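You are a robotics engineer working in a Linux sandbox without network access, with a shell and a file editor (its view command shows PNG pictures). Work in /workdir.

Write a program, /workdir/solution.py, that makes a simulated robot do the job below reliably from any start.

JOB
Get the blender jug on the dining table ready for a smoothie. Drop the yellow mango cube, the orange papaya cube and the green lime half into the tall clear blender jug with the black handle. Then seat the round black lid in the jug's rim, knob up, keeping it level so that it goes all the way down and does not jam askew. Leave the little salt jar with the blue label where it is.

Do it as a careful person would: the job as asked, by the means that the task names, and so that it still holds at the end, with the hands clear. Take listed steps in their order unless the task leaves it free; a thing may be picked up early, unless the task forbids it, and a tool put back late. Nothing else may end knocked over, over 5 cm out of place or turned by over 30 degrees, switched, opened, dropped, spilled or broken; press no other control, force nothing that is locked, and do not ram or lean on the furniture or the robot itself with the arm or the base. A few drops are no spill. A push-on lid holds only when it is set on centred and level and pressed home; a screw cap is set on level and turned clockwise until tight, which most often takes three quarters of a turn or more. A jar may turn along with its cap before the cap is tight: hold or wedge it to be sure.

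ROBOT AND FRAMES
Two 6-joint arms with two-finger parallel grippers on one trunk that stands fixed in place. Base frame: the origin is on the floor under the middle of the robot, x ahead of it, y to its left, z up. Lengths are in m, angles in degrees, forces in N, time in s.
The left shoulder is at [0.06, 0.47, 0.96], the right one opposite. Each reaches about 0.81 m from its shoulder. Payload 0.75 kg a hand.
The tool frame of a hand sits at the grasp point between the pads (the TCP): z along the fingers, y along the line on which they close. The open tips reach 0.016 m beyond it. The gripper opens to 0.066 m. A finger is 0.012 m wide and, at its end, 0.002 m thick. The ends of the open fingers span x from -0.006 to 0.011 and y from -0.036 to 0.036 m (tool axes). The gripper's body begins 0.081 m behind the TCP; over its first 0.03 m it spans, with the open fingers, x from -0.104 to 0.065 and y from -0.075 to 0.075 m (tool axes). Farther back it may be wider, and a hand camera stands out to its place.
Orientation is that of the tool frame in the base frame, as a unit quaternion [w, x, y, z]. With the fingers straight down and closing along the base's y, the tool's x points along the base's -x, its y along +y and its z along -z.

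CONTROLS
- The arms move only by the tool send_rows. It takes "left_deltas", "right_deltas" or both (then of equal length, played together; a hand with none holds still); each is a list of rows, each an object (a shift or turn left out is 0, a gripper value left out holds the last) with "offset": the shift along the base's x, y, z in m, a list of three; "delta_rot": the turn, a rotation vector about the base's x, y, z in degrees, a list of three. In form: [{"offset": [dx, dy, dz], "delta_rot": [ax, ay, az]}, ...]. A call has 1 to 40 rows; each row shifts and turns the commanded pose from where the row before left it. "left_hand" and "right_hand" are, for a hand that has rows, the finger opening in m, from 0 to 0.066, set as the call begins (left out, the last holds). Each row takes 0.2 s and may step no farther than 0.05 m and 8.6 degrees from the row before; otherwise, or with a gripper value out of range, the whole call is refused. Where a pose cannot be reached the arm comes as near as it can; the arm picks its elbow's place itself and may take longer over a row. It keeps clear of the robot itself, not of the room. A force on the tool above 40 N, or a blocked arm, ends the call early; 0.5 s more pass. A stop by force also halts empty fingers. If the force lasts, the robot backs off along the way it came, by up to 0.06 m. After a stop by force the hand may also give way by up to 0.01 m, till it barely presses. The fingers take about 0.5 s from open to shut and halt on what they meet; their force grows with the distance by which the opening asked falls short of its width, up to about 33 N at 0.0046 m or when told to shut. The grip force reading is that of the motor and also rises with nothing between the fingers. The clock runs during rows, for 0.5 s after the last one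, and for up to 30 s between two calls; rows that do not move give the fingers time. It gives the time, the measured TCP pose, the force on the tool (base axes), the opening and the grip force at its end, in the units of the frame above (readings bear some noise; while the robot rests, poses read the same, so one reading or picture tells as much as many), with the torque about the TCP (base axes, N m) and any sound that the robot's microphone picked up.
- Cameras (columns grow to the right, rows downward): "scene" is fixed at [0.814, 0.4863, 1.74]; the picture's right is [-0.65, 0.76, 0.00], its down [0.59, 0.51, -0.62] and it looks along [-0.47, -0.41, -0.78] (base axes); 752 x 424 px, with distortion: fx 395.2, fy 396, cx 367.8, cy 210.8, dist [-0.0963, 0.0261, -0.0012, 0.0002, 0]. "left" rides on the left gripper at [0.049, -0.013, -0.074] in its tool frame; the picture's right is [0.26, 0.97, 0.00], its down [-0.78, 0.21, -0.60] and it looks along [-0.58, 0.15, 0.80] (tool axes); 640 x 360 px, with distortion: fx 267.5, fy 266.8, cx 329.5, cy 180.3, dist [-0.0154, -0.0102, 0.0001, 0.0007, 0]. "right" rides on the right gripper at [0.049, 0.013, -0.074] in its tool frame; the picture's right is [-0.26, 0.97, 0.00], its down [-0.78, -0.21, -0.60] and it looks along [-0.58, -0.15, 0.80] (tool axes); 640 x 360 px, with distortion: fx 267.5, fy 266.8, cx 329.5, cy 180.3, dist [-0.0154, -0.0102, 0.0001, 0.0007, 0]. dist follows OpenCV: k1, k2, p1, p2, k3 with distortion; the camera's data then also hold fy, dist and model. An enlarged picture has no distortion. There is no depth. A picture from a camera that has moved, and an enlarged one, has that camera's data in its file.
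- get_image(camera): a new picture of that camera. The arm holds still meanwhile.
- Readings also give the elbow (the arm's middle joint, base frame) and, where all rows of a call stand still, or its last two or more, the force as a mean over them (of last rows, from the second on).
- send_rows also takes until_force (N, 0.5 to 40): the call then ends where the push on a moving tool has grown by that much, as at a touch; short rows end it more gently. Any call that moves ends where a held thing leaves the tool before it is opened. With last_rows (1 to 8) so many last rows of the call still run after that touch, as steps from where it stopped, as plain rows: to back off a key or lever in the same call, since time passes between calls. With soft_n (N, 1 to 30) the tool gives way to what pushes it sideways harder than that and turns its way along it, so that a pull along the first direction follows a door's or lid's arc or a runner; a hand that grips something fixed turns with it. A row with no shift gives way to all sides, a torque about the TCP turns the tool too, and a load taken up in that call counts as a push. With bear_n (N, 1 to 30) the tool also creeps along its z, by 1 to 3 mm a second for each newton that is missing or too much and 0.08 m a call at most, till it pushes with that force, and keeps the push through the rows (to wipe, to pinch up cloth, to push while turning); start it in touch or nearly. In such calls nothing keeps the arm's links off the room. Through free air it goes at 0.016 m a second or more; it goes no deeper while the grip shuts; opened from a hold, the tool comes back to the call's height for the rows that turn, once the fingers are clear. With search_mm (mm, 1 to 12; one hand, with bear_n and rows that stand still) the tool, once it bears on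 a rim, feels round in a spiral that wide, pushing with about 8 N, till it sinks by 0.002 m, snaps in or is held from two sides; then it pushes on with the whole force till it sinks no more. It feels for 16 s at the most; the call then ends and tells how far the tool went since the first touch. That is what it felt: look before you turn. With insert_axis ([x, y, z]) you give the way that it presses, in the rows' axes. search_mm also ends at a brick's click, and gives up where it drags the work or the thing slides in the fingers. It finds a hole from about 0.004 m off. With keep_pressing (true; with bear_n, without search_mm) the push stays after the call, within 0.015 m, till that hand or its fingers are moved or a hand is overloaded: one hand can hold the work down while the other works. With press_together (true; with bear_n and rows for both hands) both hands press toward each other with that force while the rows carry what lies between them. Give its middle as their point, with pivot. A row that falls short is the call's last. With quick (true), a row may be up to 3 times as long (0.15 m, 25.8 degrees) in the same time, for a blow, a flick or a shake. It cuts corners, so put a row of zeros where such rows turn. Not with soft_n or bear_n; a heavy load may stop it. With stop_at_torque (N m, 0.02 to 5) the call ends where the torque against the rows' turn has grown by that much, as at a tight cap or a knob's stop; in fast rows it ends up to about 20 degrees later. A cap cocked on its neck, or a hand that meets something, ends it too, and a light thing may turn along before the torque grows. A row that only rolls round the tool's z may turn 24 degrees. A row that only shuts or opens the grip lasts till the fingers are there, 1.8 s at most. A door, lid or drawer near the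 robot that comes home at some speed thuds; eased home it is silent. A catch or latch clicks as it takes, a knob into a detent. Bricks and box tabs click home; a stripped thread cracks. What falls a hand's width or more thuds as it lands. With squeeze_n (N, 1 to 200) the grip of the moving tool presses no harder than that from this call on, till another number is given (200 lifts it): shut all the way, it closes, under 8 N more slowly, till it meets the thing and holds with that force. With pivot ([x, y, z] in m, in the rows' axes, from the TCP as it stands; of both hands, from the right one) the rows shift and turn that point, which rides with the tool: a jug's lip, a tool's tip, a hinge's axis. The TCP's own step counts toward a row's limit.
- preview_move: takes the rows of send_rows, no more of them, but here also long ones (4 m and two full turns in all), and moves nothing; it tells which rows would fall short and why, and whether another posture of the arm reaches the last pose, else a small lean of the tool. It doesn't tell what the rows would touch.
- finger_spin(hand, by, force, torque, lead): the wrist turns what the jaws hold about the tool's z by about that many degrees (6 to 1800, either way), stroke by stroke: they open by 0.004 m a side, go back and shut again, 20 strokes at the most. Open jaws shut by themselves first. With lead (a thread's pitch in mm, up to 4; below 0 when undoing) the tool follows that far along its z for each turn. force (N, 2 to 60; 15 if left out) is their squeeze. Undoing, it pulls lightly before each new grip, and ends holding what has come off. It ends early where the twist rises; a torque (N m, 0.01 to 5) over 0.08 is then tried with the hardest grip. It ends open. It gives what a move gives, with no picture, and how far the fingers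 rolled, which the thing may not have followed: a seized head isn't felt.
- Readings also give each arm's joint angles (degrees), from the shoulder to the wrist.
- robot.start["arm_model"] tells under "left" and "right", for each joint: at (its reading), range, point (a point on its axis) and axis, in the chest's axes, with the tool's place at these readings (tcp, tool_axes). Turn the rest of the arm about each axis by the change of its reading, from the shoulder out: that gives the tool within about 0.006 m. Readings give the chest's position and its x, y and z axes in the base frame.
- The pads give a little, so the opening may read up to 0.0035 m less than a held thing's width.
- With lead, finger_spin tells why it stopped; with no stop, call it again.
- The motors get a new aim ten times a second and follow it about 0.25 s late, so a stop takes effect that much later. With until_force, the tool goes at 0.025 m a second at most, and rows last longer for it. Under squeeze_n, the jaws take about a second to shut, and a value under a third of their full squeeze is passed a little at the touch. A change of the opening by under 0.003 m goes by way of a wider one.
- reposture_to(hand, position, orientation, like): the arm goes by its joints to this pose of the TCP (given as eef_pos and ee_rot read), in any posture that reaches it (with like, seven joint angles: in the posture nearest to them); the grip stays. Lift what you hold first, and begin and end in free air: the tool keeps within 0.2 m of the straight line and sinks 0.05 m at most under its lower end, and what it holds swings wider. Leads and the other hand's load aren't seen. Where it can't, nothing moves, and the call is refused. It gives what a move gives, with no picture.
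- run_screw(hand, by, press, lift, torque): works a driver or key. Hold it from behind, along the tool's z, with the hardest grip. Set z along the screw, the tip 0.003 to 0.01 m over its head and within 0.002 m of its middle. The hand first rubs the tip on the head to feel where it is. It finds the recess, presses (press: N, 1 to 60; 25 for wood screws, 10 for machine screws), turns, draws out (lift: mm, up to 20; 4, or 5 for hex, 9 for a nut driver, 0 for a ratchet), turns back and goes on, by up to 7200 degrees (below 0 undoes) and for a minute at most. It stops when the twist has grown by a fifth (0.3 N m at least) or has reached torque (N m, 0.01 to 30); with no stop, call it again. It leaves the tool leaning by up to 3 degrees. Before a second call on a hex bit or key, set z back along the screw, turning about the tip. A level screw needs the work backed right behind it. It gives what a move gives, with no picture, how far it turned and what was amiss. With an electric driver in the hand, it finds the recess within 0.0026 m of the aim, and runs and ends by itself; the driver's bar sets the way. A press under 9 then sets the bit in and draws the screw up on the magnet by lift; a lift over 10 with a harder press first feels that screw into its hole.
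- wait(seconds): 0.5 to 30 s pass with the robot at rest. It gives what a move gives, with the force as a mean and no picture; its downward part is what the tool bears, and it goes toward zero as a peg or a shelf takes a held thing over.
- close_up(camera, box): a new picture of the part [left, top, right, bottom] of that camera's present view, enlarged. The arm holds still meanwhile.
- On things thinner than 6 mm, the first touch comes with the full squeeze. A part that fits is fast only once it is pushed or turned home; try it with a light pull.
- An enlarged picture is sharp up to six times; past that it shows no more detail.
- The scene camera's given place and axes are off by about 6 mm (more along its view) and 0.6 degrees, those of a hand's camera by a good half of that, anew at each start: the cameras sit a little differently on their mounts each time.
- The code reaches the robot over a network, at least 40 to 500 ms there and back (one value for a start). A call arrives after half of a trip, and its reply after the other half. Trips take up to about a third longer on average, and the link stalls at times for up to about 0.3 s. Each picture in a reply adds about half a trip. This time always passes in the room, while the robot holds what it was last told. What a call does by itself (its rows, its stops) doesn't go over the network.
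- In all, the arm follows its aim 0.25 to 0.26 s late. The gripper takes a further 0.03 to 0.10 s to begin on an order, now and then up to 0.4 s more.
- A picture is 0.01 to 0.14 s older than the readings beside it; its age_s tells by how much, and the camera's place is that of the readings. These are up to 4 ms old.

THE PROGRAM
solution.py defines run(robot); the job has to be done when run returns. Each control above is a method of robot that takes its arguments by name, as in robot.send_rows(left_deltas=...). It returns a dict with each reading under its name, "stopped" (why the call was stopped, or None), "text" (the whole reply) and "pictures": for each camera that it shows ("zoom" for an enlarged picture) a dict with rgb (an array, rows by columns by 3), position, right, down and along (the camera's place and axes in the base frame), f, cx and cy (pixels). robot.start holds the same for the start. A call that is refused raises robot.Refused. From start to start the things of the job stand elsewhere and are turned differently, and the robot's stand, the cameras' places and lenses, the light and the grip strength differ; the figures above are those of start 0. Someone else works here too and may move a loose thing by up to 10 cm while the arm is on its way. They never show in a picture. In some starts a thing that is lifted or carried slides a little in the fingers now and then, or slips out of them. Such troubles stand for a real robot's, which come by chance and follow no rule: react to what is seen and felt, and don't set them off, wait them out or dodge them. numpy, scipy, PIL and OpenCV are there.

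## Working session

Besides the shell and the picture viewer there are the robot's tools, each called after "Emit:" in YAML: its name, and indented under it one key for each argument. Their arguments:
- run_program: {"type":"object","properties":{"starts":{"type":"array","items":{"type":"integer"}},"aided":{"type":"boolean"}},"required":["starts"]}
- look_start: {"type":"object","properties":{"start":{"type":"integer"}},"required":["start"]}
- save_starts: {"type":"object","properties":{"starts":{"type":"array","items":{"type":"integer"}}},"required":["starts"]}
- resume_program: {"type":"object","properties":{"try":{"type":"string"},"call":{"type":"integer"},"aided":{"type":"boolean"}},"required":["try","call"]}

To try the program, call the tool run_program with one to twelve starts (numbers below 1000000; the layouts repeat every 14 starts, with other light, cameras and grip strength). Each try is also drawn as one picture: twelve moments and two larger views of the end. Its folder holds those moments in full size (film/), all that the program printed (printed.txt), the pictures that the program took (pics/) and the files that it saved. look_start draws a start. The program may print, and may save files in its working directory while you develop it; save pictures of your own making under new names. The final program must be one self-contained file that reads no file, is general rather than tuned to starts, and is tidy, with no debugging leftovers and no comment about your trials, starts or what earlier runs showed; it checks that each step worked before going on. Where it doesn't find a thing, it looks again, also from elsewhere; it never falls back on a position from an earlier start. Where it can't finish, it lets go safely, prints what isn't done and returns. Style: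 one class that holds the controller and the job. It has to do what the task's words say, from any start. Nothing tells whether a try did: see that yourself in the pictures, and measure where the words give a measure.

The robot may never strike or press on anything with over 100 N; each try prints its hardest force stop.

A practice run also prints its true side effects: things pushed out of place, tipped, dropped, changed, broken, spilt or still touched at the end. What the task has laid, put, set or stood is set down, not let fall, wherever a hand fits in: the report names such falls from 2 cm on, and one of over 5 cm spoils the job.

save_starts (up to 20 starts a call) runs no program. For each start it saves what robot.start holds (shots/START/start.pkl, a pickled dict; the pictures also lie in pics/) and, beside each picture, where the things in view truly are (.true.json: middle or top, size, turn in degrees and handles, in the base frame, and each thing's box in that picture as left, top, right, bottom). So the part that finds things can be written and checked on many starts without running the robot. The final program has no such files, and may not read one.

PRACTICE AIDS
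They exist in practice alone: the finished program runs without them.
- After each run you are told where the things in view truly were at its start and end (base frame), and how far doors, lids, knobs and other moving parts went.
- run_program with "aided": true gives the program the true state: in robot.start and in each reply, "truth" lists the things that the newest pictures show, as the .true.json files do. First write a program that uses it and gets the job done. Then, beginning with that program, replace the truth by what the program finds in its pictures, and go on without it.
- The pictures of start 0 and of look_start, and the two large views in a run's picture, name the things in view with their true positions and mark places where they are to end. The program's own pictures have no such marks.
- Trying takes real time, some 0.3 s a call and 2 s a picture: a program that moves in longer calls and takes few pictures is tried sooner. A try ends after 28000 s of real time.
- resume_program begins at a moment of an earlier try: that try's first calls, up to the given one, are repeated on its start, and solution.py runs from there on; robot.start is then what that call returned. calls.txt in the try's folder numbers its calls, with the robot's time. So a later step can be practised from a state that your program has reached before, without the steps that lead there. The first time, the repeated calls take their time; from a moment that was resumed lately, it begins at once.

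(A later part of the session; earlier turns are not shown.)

```bash
mkdir -p /workdir/dev; cd /workdir; cat > dev/explore1.py <<'EOF'
import numpy as np, pickle, time
from scipy.spatial.transform import Rotation as Rot
LOG=[]
def q2R(q): return Rot.from_quat([q[1],q[2],q[3],q[0]])
def tool(az,tilt,roll=0):
    return Rot.from_euler('z',az,degrees=True)*Rot.from_euler('y',180-tilt,degrees=True)*Rot.from_euler('z',roll,degrees=True)
def run(robot):
    s=robot.start
    T={t['name']:t for t in s['truth']} if isinstance(s['truth'],list) else None
    print(s['truth'])
    def log(tag,r):
        LOG.append((tag,r)); 
        return r
    log('start',s)
    tr=[t for t in s['truth']]
    import json
    boxes={'jug':[255,190,375,305],'lid':[255,170,335,230],'lime':[420,260,480,305],'salt':[315,330,395,380]}
    for k,b in boxes.items():
        r=log('zoom'+k,robot.close_up(camera='scene',box=b))
        print(k,r['time'] if 'time' in r else None,{a:(v.shape if a=='rgb' else v) for a,v in r['pictures']['zoom'].items()})
    print(r['text']); print(r.keys())
    cmd={h:(np.array(s[h+'_eef_pos']),q2R(s[h+'_ee_rot'])) for h in ('left','right')}
    def go(h,p,R,w=None,tag='',hold=2):
        p0,R0=cmd[h]; d=np.array(p)-p0; rv=(R*R0.inv()).as_rotvec(degrees=True)
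        n=int(max(1,np.ceil(np.linalg.norm(d)/0.03),np.ceil(np.linalg.norm(rv)/7)))
        rows=[{'offset':(d/n).tolist(),'delta_rot':(rv/n).tolist()}]*n+[{'offset':[0,0,0]}]*hold
        kw={h+'_deltas':rows}
        if w is not None: kw[h+'_hand']=w
        t0=time.time()
        r=log('go'+tag,robot.send_rows(**kw)); cmd[h]=(np.array(p),R)
        print(tag,'t',r['time'],'real',round(time.time()-t0,2),'err',np.round(np.array(r[h+'_eef_pos'])-p,4),np.round((q2R(r[h+'_ee_rot'])*R.inv()).as_rotvec(degrees=True),2),'F',r[h+'_ft_force'],r['stopped'],list(r['pictures']) if 'pictures' in r else None, r[h+'_joint angles'])
        return r
    def pic(c,tag):
        r=log('pic'+tag,robot.get_image(camera=c)); return r
    lid=np.array([.39,-.173,.853]); az=np.degrees(np.arctan2(lid[1]+.47,lid[0]-.06))
    r=go('right',lid+[0,0,.2],tool(az,0),tag='a'); print(r['text']); pic('right','a')
    go('right',lid+[0,0,.1],tool(az,0),tag='b'); pic('right','b')
    go('right',lid+[0,0,.05],tool(az,0),tag='c'); pic('right','c')
    u=np.array([np.cos(np.radians(az)),np.sin(np.radians(az)),0])
    go('right',lid-.12*u+[0,0,.12],tool(az,30),tag='d'); pic('right','d')
    go('right',lid-.08*u+[0,0,.07],tool(az,50),tag='e'); pic('right','e')
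    go('right',lid-.04*u+[0,0,.035],tool(az,50),tag='f'); pic('right','f'); log('zoom',robot.close_up(camera='scene',box=[215,120,365,240]))
    go('right',lid-.04*u+[0,0,.28],tool(az,40),tag='g'); pic('right','g')
    jug=np.array([.526,.053,1.025]); az=np.degrees(np.arctan2(jug[1]+.47,jug[0]-.06));u=np.array([np.cos(np.radians(az)),np.sin(np.radians(az)),0])
    go('right',jug-.2*u+[0,0,.1],tool(az,20),tag='h'); pic('right','h')
    go('right',jug-.1*u+[0,0,.1],tool(az,40),tag='i'); pic('right','i')
    go('right',jug+[0,0,.06],tool(az,58),tag='j'); pic('right','j'); pic('scene','j')
    go('right',jug-.25*u+[0,0,.1],tool(az,20),tag='k'); pic('right','k')
    pickle.dump(LOG,open('log.pkl','wb'))
EOF
cp dev/explore1.py solution.py
```

```text
(no output)
```

Emit:
run_program:
  starts: [0]
  aided: true

```text
start 0: the program ran to its end; ended at 27 s after 28 calls; force stops 0; side effects: none; picture: runs/002_start0/film.png
truly, at the start (base frame, m): mango chunk middle [0.358, 0.138, 0.831], turned 4.0 degrees; blender jug middle [0.504, 0.065, 0.923], turned 151.0 degrees; papaya chunk middle [0.594, 0.301, 0.831], turned 77.0 degrees; lime half middle [0.313, 0.333, 0.833], turned 150.0 degrees; blender lid middle [0.39, -0.173, 0.839], turned -135.0 degrees
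truly, at the end (base frame, m): mango chunk middle [0.358, 0.138, 0.831], turned 4.0 degrees; blender jug middle [0.504, 0.065, 0.923], turned 151.0 degrees; papaya chunk middle [0.594, 0.301, 0.831], turned 77.0 degrees; lime half middle [0.313, 0.333, 0.833], turned 150.0 degrees; blender lid middle [0.39, -0.173, 0.839], turned -135.0 degrees
cx and cy of its own
dict_keys(['stopped', 'text', '8.04 times; it has an f, cx and cy of its own', 'truth', 'pictures'])
a t 4.1 real 8.61 err [-0.0024 -0.0026 -0.0035] [-0.19  0.17 -0.3 ] F [-13.6, -13.3, -8.3] None [] [41.9, 16.4, 0.0, 70.2, 0.0, 93.7, 0.1]
time: 4.1
left_eef_pos: [0.283, 0.214, 1.2123]
left_ee_rot: [-0.002, 0.0, 1.0, 0.004]
left_ft_force: [3.3, -3.6, 6.5]
left_mean force: [3.0, -3.78, 5.95]
left_torque: [0.11, 0.14, -0.03]
left_gripper_width: 0.066
left_finger_force: 0.1
left_joint angles: [49.0, 5.3, 0.0, 52.8, -0.2, 122.5, 48.9]
left_elbow: [0.1169, 0.4044, 1.2521]
right_eef_pos: [0.3876, -0.1756, 1.0495]
right_ee_rot: [-0.002, -0.356, 0.935, -0.001]
right_ft_force: [-13.6, -13.3, -8.3]
right_mean force: [-13.22, -11.83, -7.5]
right_torque: [-0.02, 0.07, -0.02]
right_gripper_width: 0.0661
right_finger_force: 0.1
right_joint angles: [41.9, 16.4, 0.0, 70.2, 0.0, 93.7, 0.1]
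right_elbow: [0.1645, -0.376, 1.2283]
right joints allow a turn about the tool's z of: [170.0, -170.0]
chest position: [-0.0, 0.0002, 0.9601]
chest axes: [[1.0, 0.0, 0.0], [0.0, 1.0, 0.0], [0.0, 0.0, 1.0]]
b t 6.2 real 5.03 err [-0.0006 -0.0011  0.0013] [ 0.42 -0.45 -0.3 ] F [2.3, 1.8, 7.0] None [] [41.9, 18.1, 0.0, 85.9, 0.0, 75.4, 0.1]
c t 7.8 real 3.77 err [-0.0011 -0.0014  0.0015] [ 0.42 -0.45 -0.15] F [3.4, 1.7, 5.9] None [] [41.9, 21.0, 0.0, 91.5, 0.0, 67.0, 0.1]
d t 10.1 real 5.61 err [-0.0011 -0.0011 -0.0057] [-0.61  0.59  0.15] F [10.8, 8.8, 2.0] None [] [42.0, -20.6, 0.0, 134.2, 0.0, 37.3, -0.1]
e t 12.0 real 4.48 err [-0.0011 -0.001   0.0029] [ 0.25 -0.51  0.06] F [1.4, 1.4, 8.2] None [] [42.0, -11.8, 0.0, 147.1, 0.9, -5.9, -1.2]
f t 13.7 real 3.76 err [-0.0058 -0.005  -0.0032] [-0.4   0.18  0.03] F [-7.8, -8.7, 4.8] None [] [42.0, 1.9, 0.0, 142.5, 0.1, -13.9, -0.3]
g t 16.9 real 8.06 err [-0.0008 -0.0004 -0.0106] [-0.61  0.68  0.08] F [-4.3, -2.2, -10.0] None [] [42.0, -15.4, 0.0, 103.1, 0.1, 53.4, -0.2]
h t 19.0 real 5.24 err [-0.0002 -0.0018 -0.0046] [-0.01  0.06 -0.11] F [-13.8, -16.4, -13.7] None [] [48.2, 16.3, 0.0, 58.8, 0.0, 85.1, 0.0]
i t 21.1 real 5.51 err [-0.0012 -0.0023 -0.0077] [-0.49  0.37 -0.19] F [-15.1, -18.5, -10.9] None [] [48.3, 24.3, 0.0, 53.7, -0.2, 62.7, 0.2]
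j t 23.1 real 5.11 err [-0.0012 -0.0017 -0.0108] [-0.65  0.48 -0.06] F [-18.2, -22.2, -7.1] None [] [48.3, 37.9, 0.0, 47.8, -0.2, 37.1, 0.0]
k t 26.4 real 7.72 err [ 0.0026  0.005  -0.0142] [-0.87  0.83 -0.1 ] F [13.1, 14.3, 7.3] None [] [48.5, 7.0, 0.0, 73.5, -0.1, 80.7, 0.2]
```

```bash
cd /workdir; ls runs/002_start0 runs/002_start0/pics; head -c 2500 runs/002_start0/printed.txt; cat runs/002_start0/calls.txt | cut -c1-150 | head -8; python3 -c "
import pickle,cv2,numpy as np
L=pickle.load(open('runs/002_start0/log.pkl','rb'))
z=[cv2.resize(r['pictures']['zoom']['rgb'][:,:,::-1],None,fx=1,fy=1) for t,r in L if t.startswith('zoom')]
print([a.shape for a in z])
def fit(a,w,h):
    o=np.zeros((h,w,3),np.uint8); s=min(w/a.shape[1],h/a.shape[0]); b=cv2.resize(a,None,fx=s,fy=s,interpolation=cv2.INTER_AREA)[:h,:w]; o[:b.shape[0],:b.shape[1]]=b; return o
g=lambda a:(255*(a/255.)**0.6).astype(np.uint8)
cv2.imwrite('pics/a.png',np.vstack([np.hstack([fit(z[0],750,640),fit(g(z[1]),750,640)]),np.hstack([fit(z[2],500,400),fit(z[3],500,400),fit(g(z[4]),500,400)])]))
p=[g(r['pictures']['right']['rgb'][:,:,::-1]) for t,r in L if t.startswith('pic') and 'right' in r['pictures']]
print(len(p))
p=p[:6]+p[7:]
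cv2.imwrite('pics/b.png',np.vstack([np.hstack(p[i:i+2]) for i in range(0,10,2)]))
"
```

```text
runs/002_start0:
calls.txt
film
film.png
log.pkl
pics
printed.txt
solution.py

runs/002_start0/pics:
000_left.json
000_left.png
000_right.json
000_right.png
000_scene.json
000_scene.png
001_zoom.json
001_zoom.png
002_zoom.json
002_zoom.png
003_zoom.json
003_zoom.png
004_zoom.json
004_zoom.png
006_right.json
006_right.png
009_right.json
009_right.png
011_right.json
011_right.png
013_right.json
013_right.png
016_right.json
016_right.png
018_right.json
018_right.png
019_zoom.json
019_zoom.png
021_right.json
021_right.png
024_right.json
024_right.png
026_right.json
026_right.png
029_right.json
029_right.png
030_scene.json
030_scene.png
032_right.json
032_right.png
[{'name': 'mango chunk', 'centre': [0.358, 0.138, 0.831], 'size': [0.028, 0.025, 0.022], 'yaw': 4.0, 'tilt': 0, 'foot_top_z': [0.82, 0.842]}, {'name': 'blender jug', 'centre': [0.504, 0.065, 0.923], 'size': [0.19, 0.136, 0.205], 'yaw': 151.0, 'tilt': 0, 'foot_top_z': [0.82, 1.025], 'handles': [[0.431, 0.105, 0.947]]}, {'name': 'papaya chunk', 'centre': [0.594, 0.301, 0.831], 'size': [0.028, 0.025, 0.022], 'yaw': 77.0, 'tilt': 0, 'foot_top_z': [0.82, 0.842]}, {'name': 'lime half', 'centre': [0.313, 0.333, 0.833], 'size': [0.054, 0.054, 0.027], 'yaw': 150.0, 'tilt': 0, 'foot_top_z': [0.82, 0.847]}, {'name': 'blender lid', 'centre': [0.39, -0.173, 0.839], 'size': [0.148, 0.144, 0.039], 'yaw': -135.0, 'tilt': 0, 'foot_top_z': [0.82, 0.859], 'handles': [[0.39, -0.173, 0.853]]}]
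jug None {'position': array([0.814 , 0.4863, 1.74  ]), 'right': array([-0.6511,  0.759 ,  0.    ]), 'down': array([ 0.5934,  0.509 , -0.6236]), 'along': array([-0.4733, -0.406 , -0.7818]), 'f': 1430.1, 'cx': 569.6, 'cy': 75.3, 'age_s': 0.076, 'rgb': (421, 752, 3)}
lid None {'position': array([0.814 , 0.4863, 1.74  ]), 'right': array([-0.6511,  0.759 ,  0.    ]), 'down': array([ 0.5934,  0.509 , -0.6236]), 'along': array([-0.4733, -0.406 , -0.7818]), 'f': 2755.7, 'cx': 887.1, 'cy': 285.7, 'age_s': 0.086, 'rgb': (421, 752, 3)}
lime None {'position': array([0.814 , 0.4863, 1.74  ]), 'right': array([-0.6511,  0.759 ,  0.    ]), 'down': array([ 0.5934,  0.509 , -0.6236]), 'along': array([-0.4733, -0.406 , -0.7818]), 'f': 3604.5, 'cx': -381.7, 'cy': -449.4, 'age_s': 0.106, 'rgb': (421, 752, 3)}
salt None {'position': array([0.814 , 0.4863, 1.74  ]), 'right': array([-0.6511,  0.759 ,  0.    ]), 'down': array([ 0.5934,  0.509 , -0.6236]), 'along': array([-0.4733, -0.406 , -0.7818]), 'f': 3177.1, 'cx': 481.4, 'cy': -965.6, 'age_s': 0.116, 'rgb': (421, 752, 3)}
8.04 times; it has an f, cx and cy of its own
dict_keys(['stopped', 'text', '8.04 times; it has an f, cx and cy of its own', 'truth', 'pictures'])
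a t 4.1 real 8.61 err [-0.0024 -0.0026 -0.0035] [-0.19  0.17 -0.3 ] F [-13.6, -13.3, -8.3] None [] [41.9, 16.4, 0.0, 70.2, 0.0, 93.7, 0.1]
time: 4.1
left_eef_pos: [0.283, 0.214, 1.2123]
left_ee_rot: [-0.002, 0.0, 1.0, 0.004]
left_ft_force: [3.3, -3.6, 6.5]
left_mean force: [3.0, -3.78, 5.95]
left_torque: [0.11, 0.14, -0.03]
left_gripper_width: 0.066
left_finger_force: 0.1
left_joint angles: [49.0, 5.3, 0.0, 52.8, -0.2, 122.5, 48.9]
left_elbow: [0.1169, 0.4044, 1.2521]
right_eef_pos: [0.3876, -0.11 0.1 s close_up
2 0.3 s close_up
3 0.5 s close_up
4 0.8 s close_up
5 4.1 s send_rows
6 4.2 s get_image
7 6.2 s send_rows
8 6.3 s get_image
[(421, 752, 3), (421, 752, 3), (421, 752, 3), (421, 752, 3), (421, 752, 3)]
11
```

View /workdir/pics/a.png

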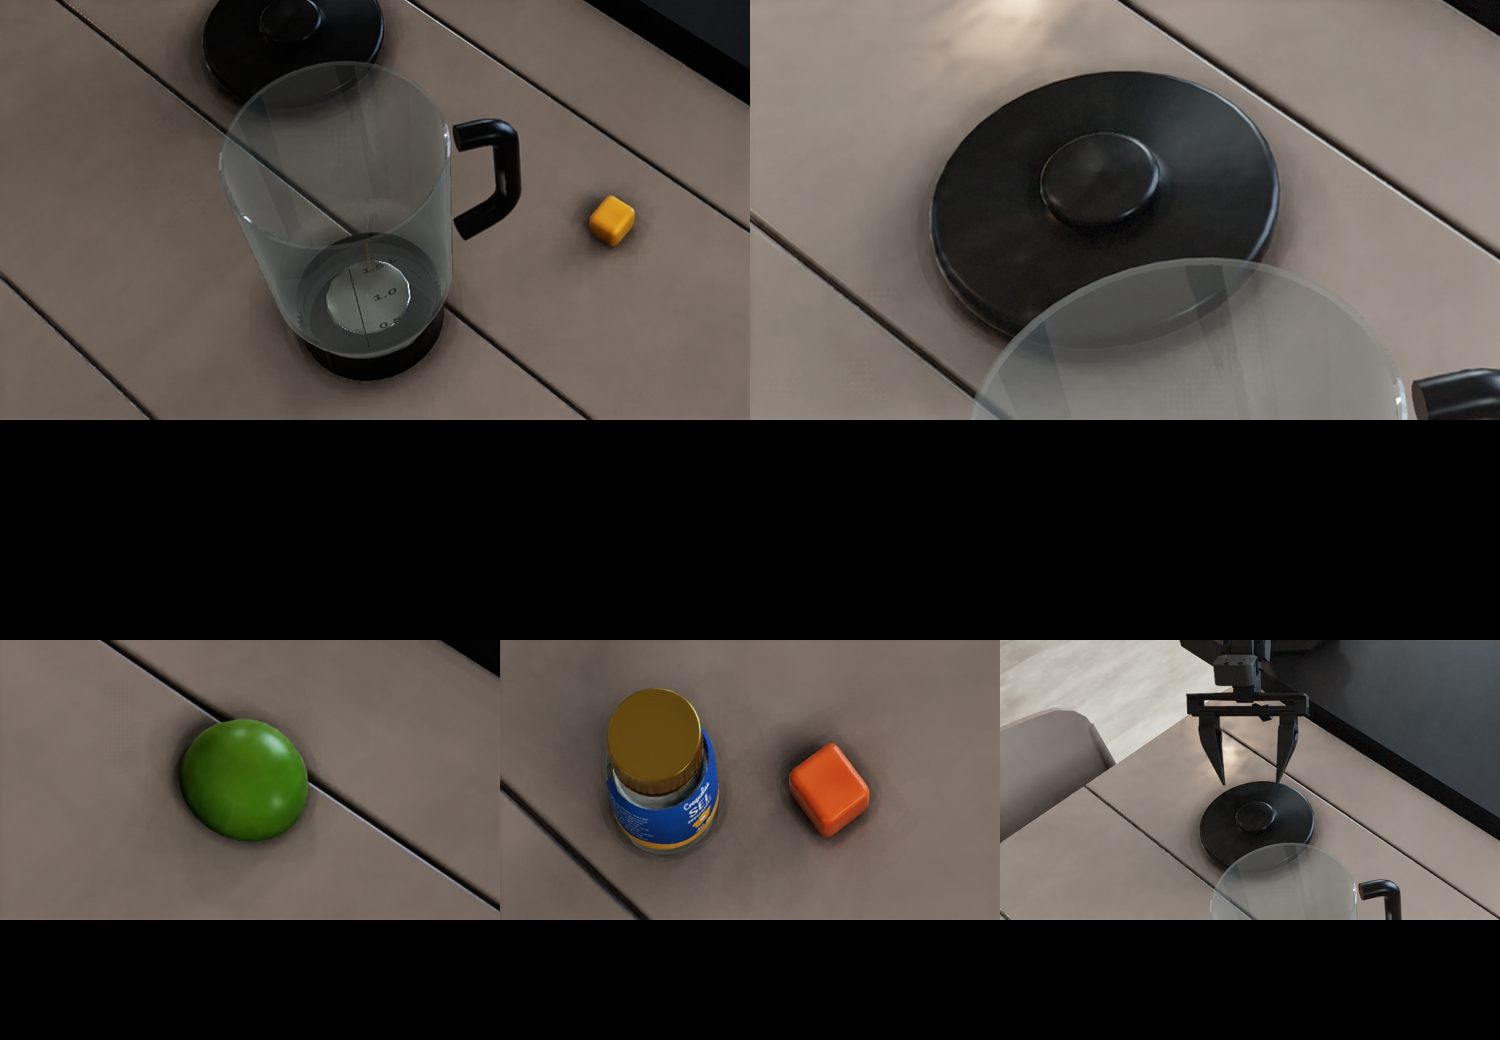

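View /workdir/pics/b.png

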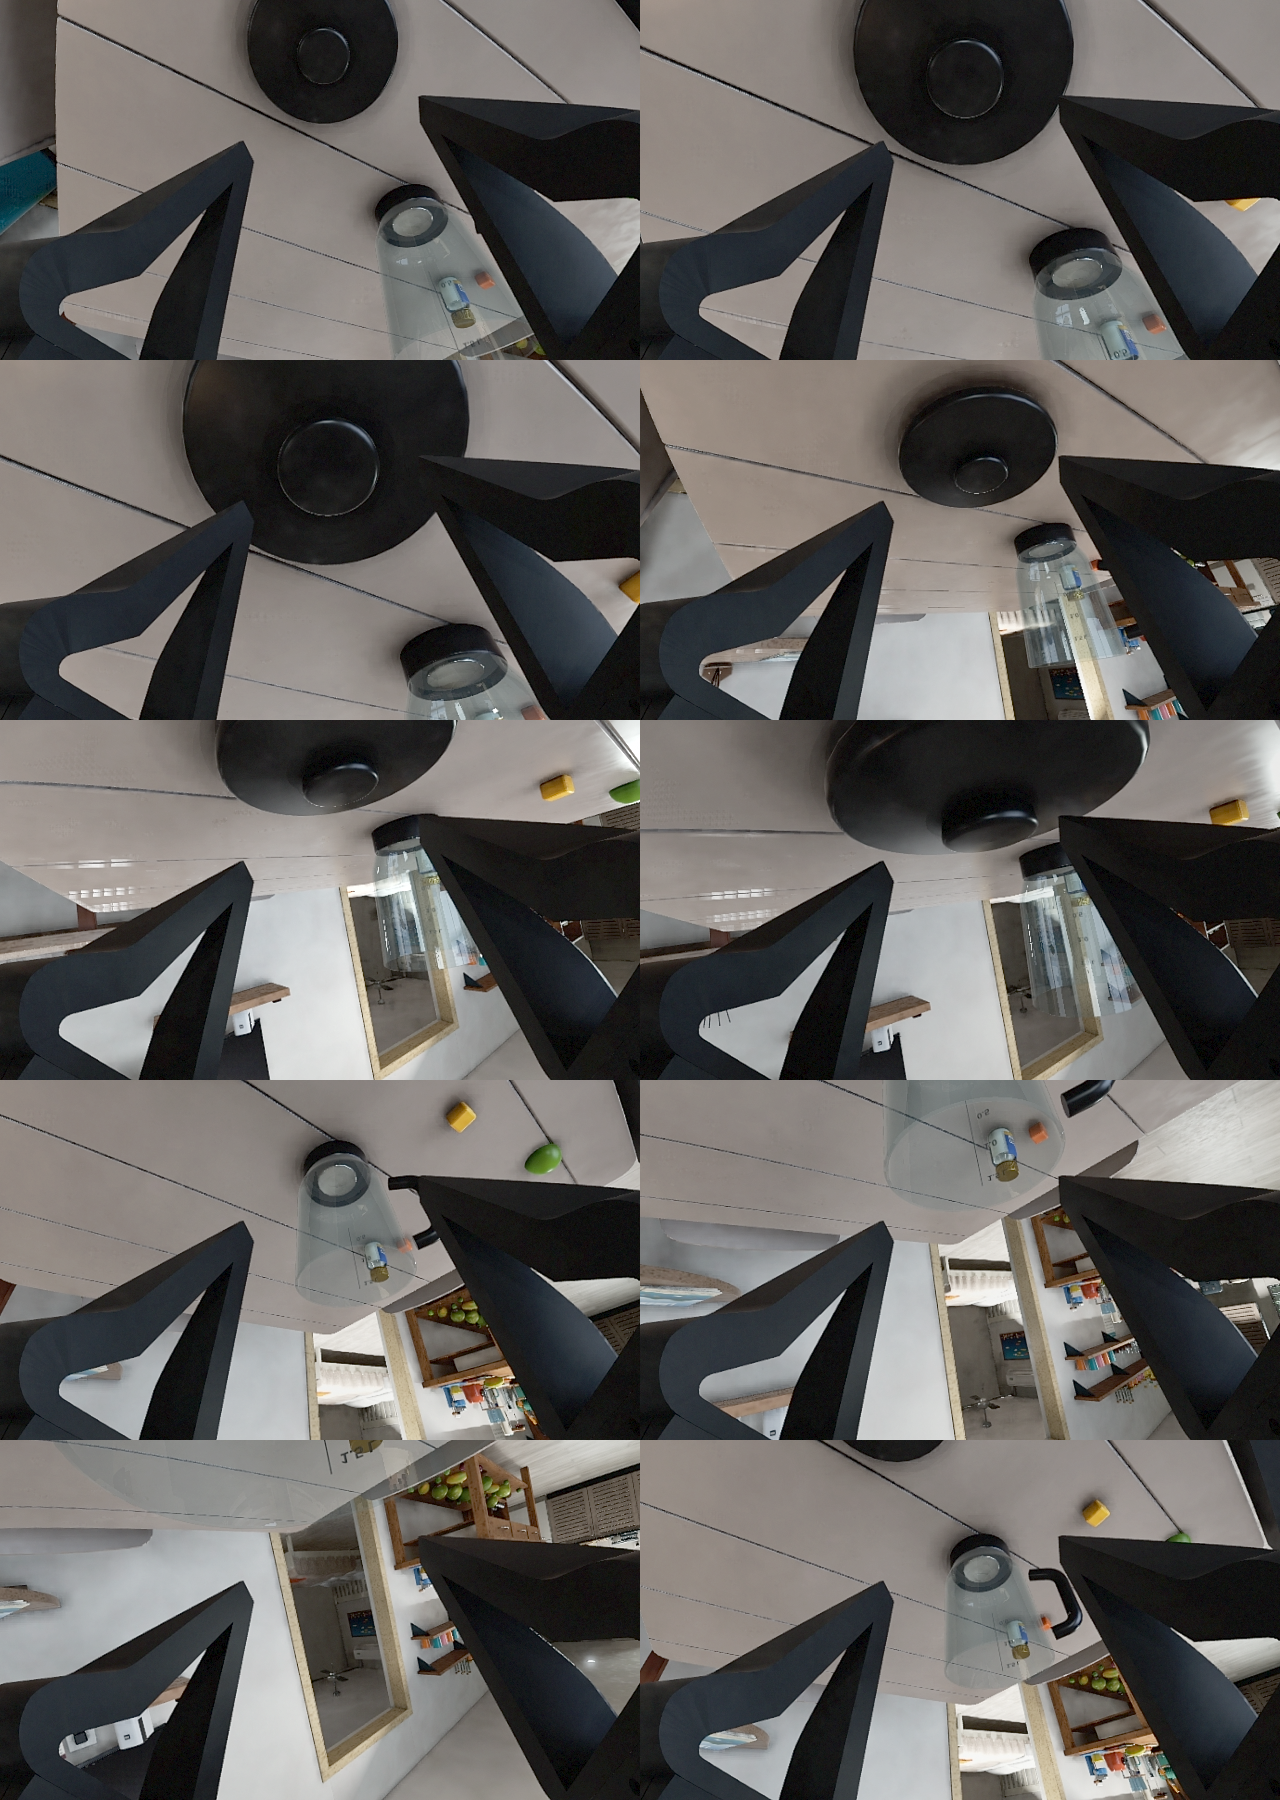

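```bash
cd /workdir; cat > dev/cam.py <<'EOF'
import numpy as np, cv2
from scipy.spatial.transform import Rotation as Rot
class Cam:
    def __init__(s,p):
        s.rgb=p['rgb']; s.pos=np.array(p['position'],float)
        M=np.array([p['right'],p['down'],p['along']],float).T
        U,_,V=np.linalg.svd(M); s.R=U@V
        s.K=np.array([[p['f'],0,p['cx']],[0,p.get('fy',p['f']),p['cy']],[0,0,1.]])
        s.dist=np.array(p.get('dist',np.zeros(5)),float)
    def proj(s,P,R=None,pos=None):
        R=s.R if R is None else R; pos=s.pos if pos is None else pos
        q=(np.atleast_2d(P)-pos)@R
        x=q[:,0]/q[:,2]; y=q[:,1]/q[:,2]; r2=x*x+y*y
        k1,k2,p1,p2,k3=s.dist; g=1+r2*(k1+r2*(k2+r2*k3))
        return np.c_[s.K[0,0]*(x*g+2*p1*x*y+p2*(r2+2*x*x))+s.K[0,2], s.K[1,1]*(y*g+p1*(r2+2*y*y)+2*p2*x*y)+s.K[1,2]]
    def rays(s,uv):
        n=cv2.undistortPoints(np.array(uv,float).reshape(-1,1,2),s.K,s.dist).reshape(-1,2)
        d=np.c_[n,np.ones(len(n))]@s.R.T
        return d/np.linalg.norm(d,axis=1)[:,None]
    def onplane(s,uv,z):
        d=s.rays(uv); return s.pos+d*((z-s.pos[2])/d[:,2])[:,None]
EOF
python3 -c "
import pickle,cv2,numpy as np,sys
sys.path.insert(0,'dev')
from cam import *
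L=pickle.load(open('runs/002_start0/log.pkl','rb'))
for t,r in L[5:8]: print(t,r.get('truth'), [k for k in r.keys()][:30])
out=[]
for t,r in L:
    if t.startswith('pic') and 'right' in r['pictures']:
        c=Cam(r['pictures']['right']); im=cv2.resize((255*(c.rgb[:,:,::-1]/255.)**.6).astype(np.uint8),None,fx=1,fy=1)
        a=np.linspace(0,2*np.pi,80)
        def circ(x,y,z,rad):
            for u in c.proj(np.c_[x+rad*np.cos(a),y+rad*np.sin(a),0*a+z]):
                if np.abs(u).max()<2000: cv2.circle(im,(int(u[0]),int(u[1])),1,(0,255,255),-1)
        circ(.39,-.173,.859,.024);circ(.39,-.173,.84,.072);circ(.526,.053,.82,.05);circ(.526,.053,1.025,.066)
        for P in ([.358,.138,.831],[.594,.301,.831],[.313,.333,.833]):
            u=c.proj(P)[0]; cv2.drawMarker(im,(int(u[0]),int(u[1])),(0,0,255))
        out.append(im)
cv2.imwrite('pics/b.png',np.vstack([np.hstack([out[0],out[2]]),np.hstack([out[4],out[10]])]))
"
```

```text
goa [{'name': 'mango chunk', 'centre': [0.358, 0.138, 0.831], 'size': [0.028, 0.025, 0.022], 'yaw': 4.0, 'tilt': 0, 'foot_top_z': [0.82, 0.842]}, {'name': 'blender jug', 'centre': [0.504, 0.065, 0.923], 'size': [0.19, 0.136, 0.205], 'yaw': 151.0, 'tilt': 0, 'foot_top_z': [0.82, 1.025], 'handles': [[0.431, 0.105, 0.947]]}, {'name': 'papaya chunk', 'centre': [0.594, 0.301, 0.831], 'size': [0.028, 0.025, 0.022], 'yaw': 77.0, 'tilt': 0, 'foot_top_z': [0.82, 0.842]}, {'name': 'lime half', 'centre': [0.313, 0.333, 0.833], 'size': [0.054, 0.054, 0.027], 'yaw': 150.0, 'tilt': 0, 'foot_top_z': [0.82, 0.847]}, {'name': 'blender lid', 'centre': [0.39, -0.173, 0.839], 'size': [0.148, 0.144, 0.039], 'yaw': -135.0, 'tilt': 0, 'foot_top_z': [0.82, 0.859], 'handles': [[0.39, -0.173, 0.853]]}] ['stopped', 'text', 'time', 'left_eef_pos', 'left_ee_rot', 'left_ft_force',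 'left_mean force', 'left_torque', 'left_gripper_width', 'left_finger_force', 'left_joint angles', 'left_elbow', 'right_eef_pos', 'right_ee_rot', 'right_ft_force', 'right_mean force', 'right_torque', 'right_gripper_width', 'right_finger_force', 'right_joint angles', 'right_elbow', "right joints allow a turn about the tool's z of", 'chest position', 'chest axes', 'truth', 'pictures']
pica [{'name': 'mango chunk', 'centre': [0.358, 0.138, 0.831], 'size': [0.028, 0.025, 0.022], 'yaw': 4.0, 'tilt': 0, 'foot_top_z': [0.82, 0.842]}, {'name': 'blender jug', 'centre': [0.504, 0.065, 0.923], 'size': [0.19, 0.136, 0.205], 'yaw': 151.0, 'tilt': 0, 'foot_top_z': [0.82, 1.025], 'handles': [[0.431, 0.105, 0.947]]}, {'name': 'papaya chunk', 'centre': [0.594, 0.301, 0.831], 'size': [0.028, 0.025, 0.022], 'yaw': 77.0, 'tilt': 0, 'foot_top_z': [0.82, 0.842]}, {'name': 'lime half', 'centre': [0.313, 0.333, 0.833], 'size': [0.054, 0.054, 0.027], 'yaw': 150.0, 'tilt': 0, 'foot_top_z': [0.82, 0.847]}, {'name': 'blender lid', 'centre': [0.39, -0.173, 0.839], 'size': [0.148, 0.144, 0.039], 'yaw': -135.0, 'tilt': 0, 'foot_top_z': [0.82, 0.859], 'handles': [[0.39, -0.173, 0.853]]}] ['stopped', 'text', 'taken', 'truth', 'pictures']
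gob [{'name': 'mango chunk', 'centre': [0.358, 0.138, 0.831], 'size': [0.028, 0.025, 0.022], 'yaw': 4.0, 'tilt': 0, 'foot_top_z': [0.82, 0.842]}, {'name': 'blender jug', 'centre': [0.504, 0.065, 0.923], 'size': [0.19, 0.136, 0.205], 'yaw': 151.0, 'tilt': 0, 'foot_top_z': [0.82, 1.025], 'handles': [[0.431, 0.105, 0.947]]}, {'name': 'papaya chunk', 'centre': [0.594, 0.301, 0.831], 'size': [0.028, 0.025, 0.022], 'yaw': 77.0, 'tilt': 0, 'foot_top_z': [0.82, 0.842]}, {'name': 'lime half', 'centre': [0.313, 0.333, 0.833], 'size': [0.054, 0.054, 0.027], 'yaw': 150.0, 'tilt': 0, 'foot_top_z': [0.82, 0.847]}, {'name': 'blender lid', 'centre': [0.39, -0.173, 0.839], 'size': [0.148, 0.144, 0.039], 'yaw': -135.0, 'tilt': 0, 'foot_top_z': [0.82, 0.859], 'handles': [[0.39, -0.173, 0.853]]}] ['stopped', 'text', 'time', 'left_eef_pos', 'left_ee_rot', 'left_ft_force', 'left_mean force', 'left_torque', 'left_gripper_width', 'left_finger_force', 'left_joint angles', 'left_elbow', 'right_eef_pos', 'right_ee_rot', 'right_ft_force', 'right_mean force', 'right_torque', 'right_gripper_width', 'right_finger_force', 'right_joint angles', 'right_elbow', "right joints allow a turn about the tool's z of", 'chest position', 'chest axes', 'truth', 'pictures']Traceback (most recent call last):
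  File "<string>", line 17, in <module>
    u=c.proj(P)[0]; cv2.drawMarker(im,(int(u[0]),int(u[1])),(0,0,255))
                    ~~~~~~~~~~~~~~^^^^^^^^^^^^^^^^^^^^^^^^^^^^^^^^^^^^
cv2.error: OpenCV(4.12.0) :-1: error: (-5:Bad argument) in function 'drawMarker'
> Overload resolution failed:
>  - Can't parse 'position'. Sequence item with index 0 has a wrong type
>  - Can't parse 'position'. Sequence item with index 0 has a wrong type
```

View /workdir/pics/b.png

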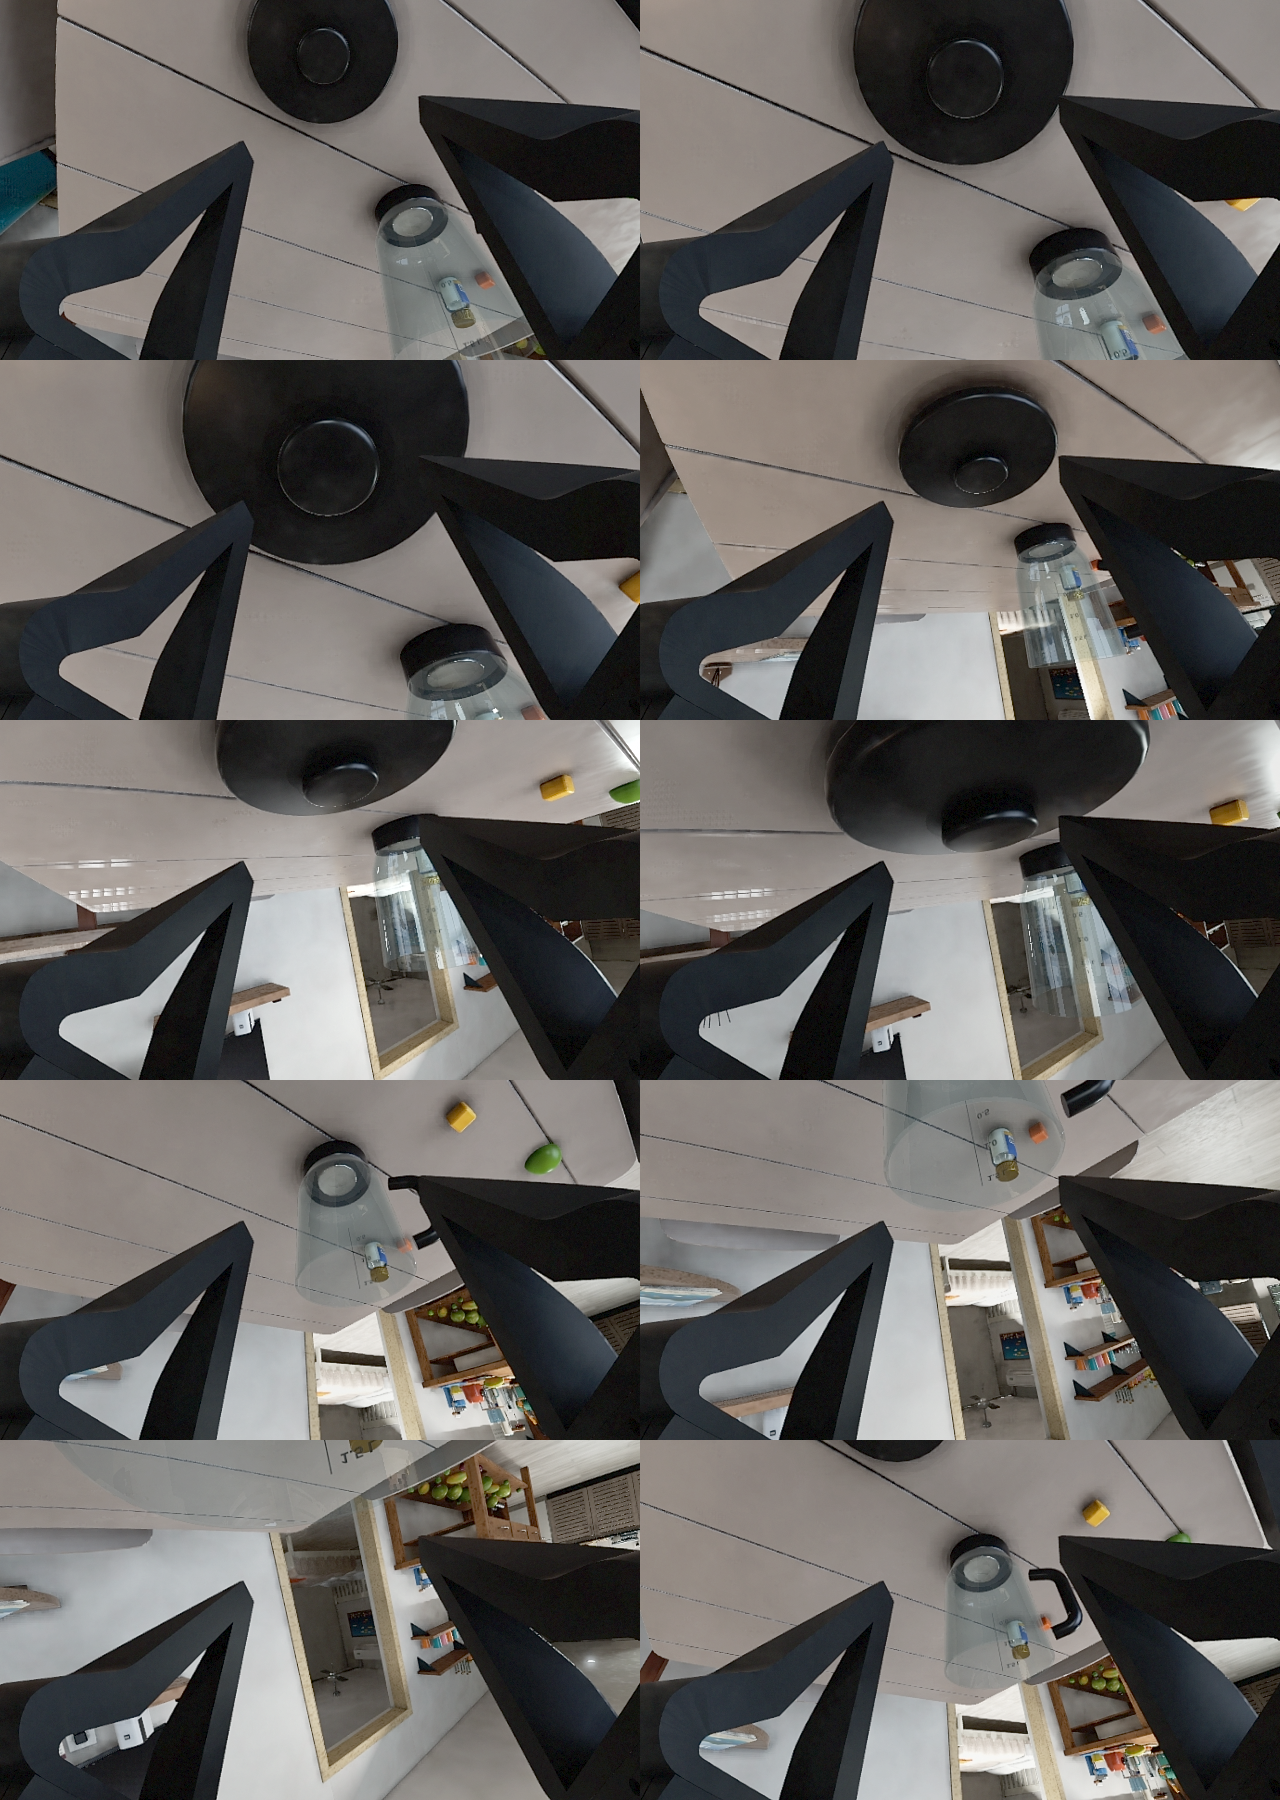

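```bash
cd /workdir; rm pics/b.png; python3 -c "
import pickle,cv2,numpy as np,sys
sys.path.insert(0,'dev')
from cam import *
L=pickle.load(open('runs/002_start0/log.pkl','rb'))
out=[]
for t,r in L:
    if t.startswith('pic') and 'right' in r['pictures']:
        c=Cam(r['pictures']['right']); im=cv2.resize((255*(c.rgb[:,:,::-1]/255.)**.6).astype(np.uint8),None,fx=1,fy=1)
        a=np.linspace(0,2*np.pi,80)
        def circ(x,y,z,rad):
            for u in c.proj(np.c_[x+rad*np.cos(a),y+rad*np.sin(a),0*a+z]):
                if np.abs(u).max()<2000: cv2.circle(im,(int(u[0]),int(u[1])),1,(0,255,255),-1)
        circ(.39,-.173,.859,.024);circ(.39,-.173,.84,.072);circ(.526,.053,.82,.05);circ(.526,.053,1.025,.066)
        for P in ([.358,.138,.831],[.594,.301,.831],[.313,.333,.833]):
            u=np.clip(c.proj(P)[0],-999,999); cv2.drawMarker(im,(int(u[0]),int(u[1])),(0,0,255))
        out.append(im)
cv2.imwrite('pics/b.png',np.vstack([np.hstack([out[0],out[2]]),np.hstack([out[4],out[10]])]))
"
```

```text
(no output)
```

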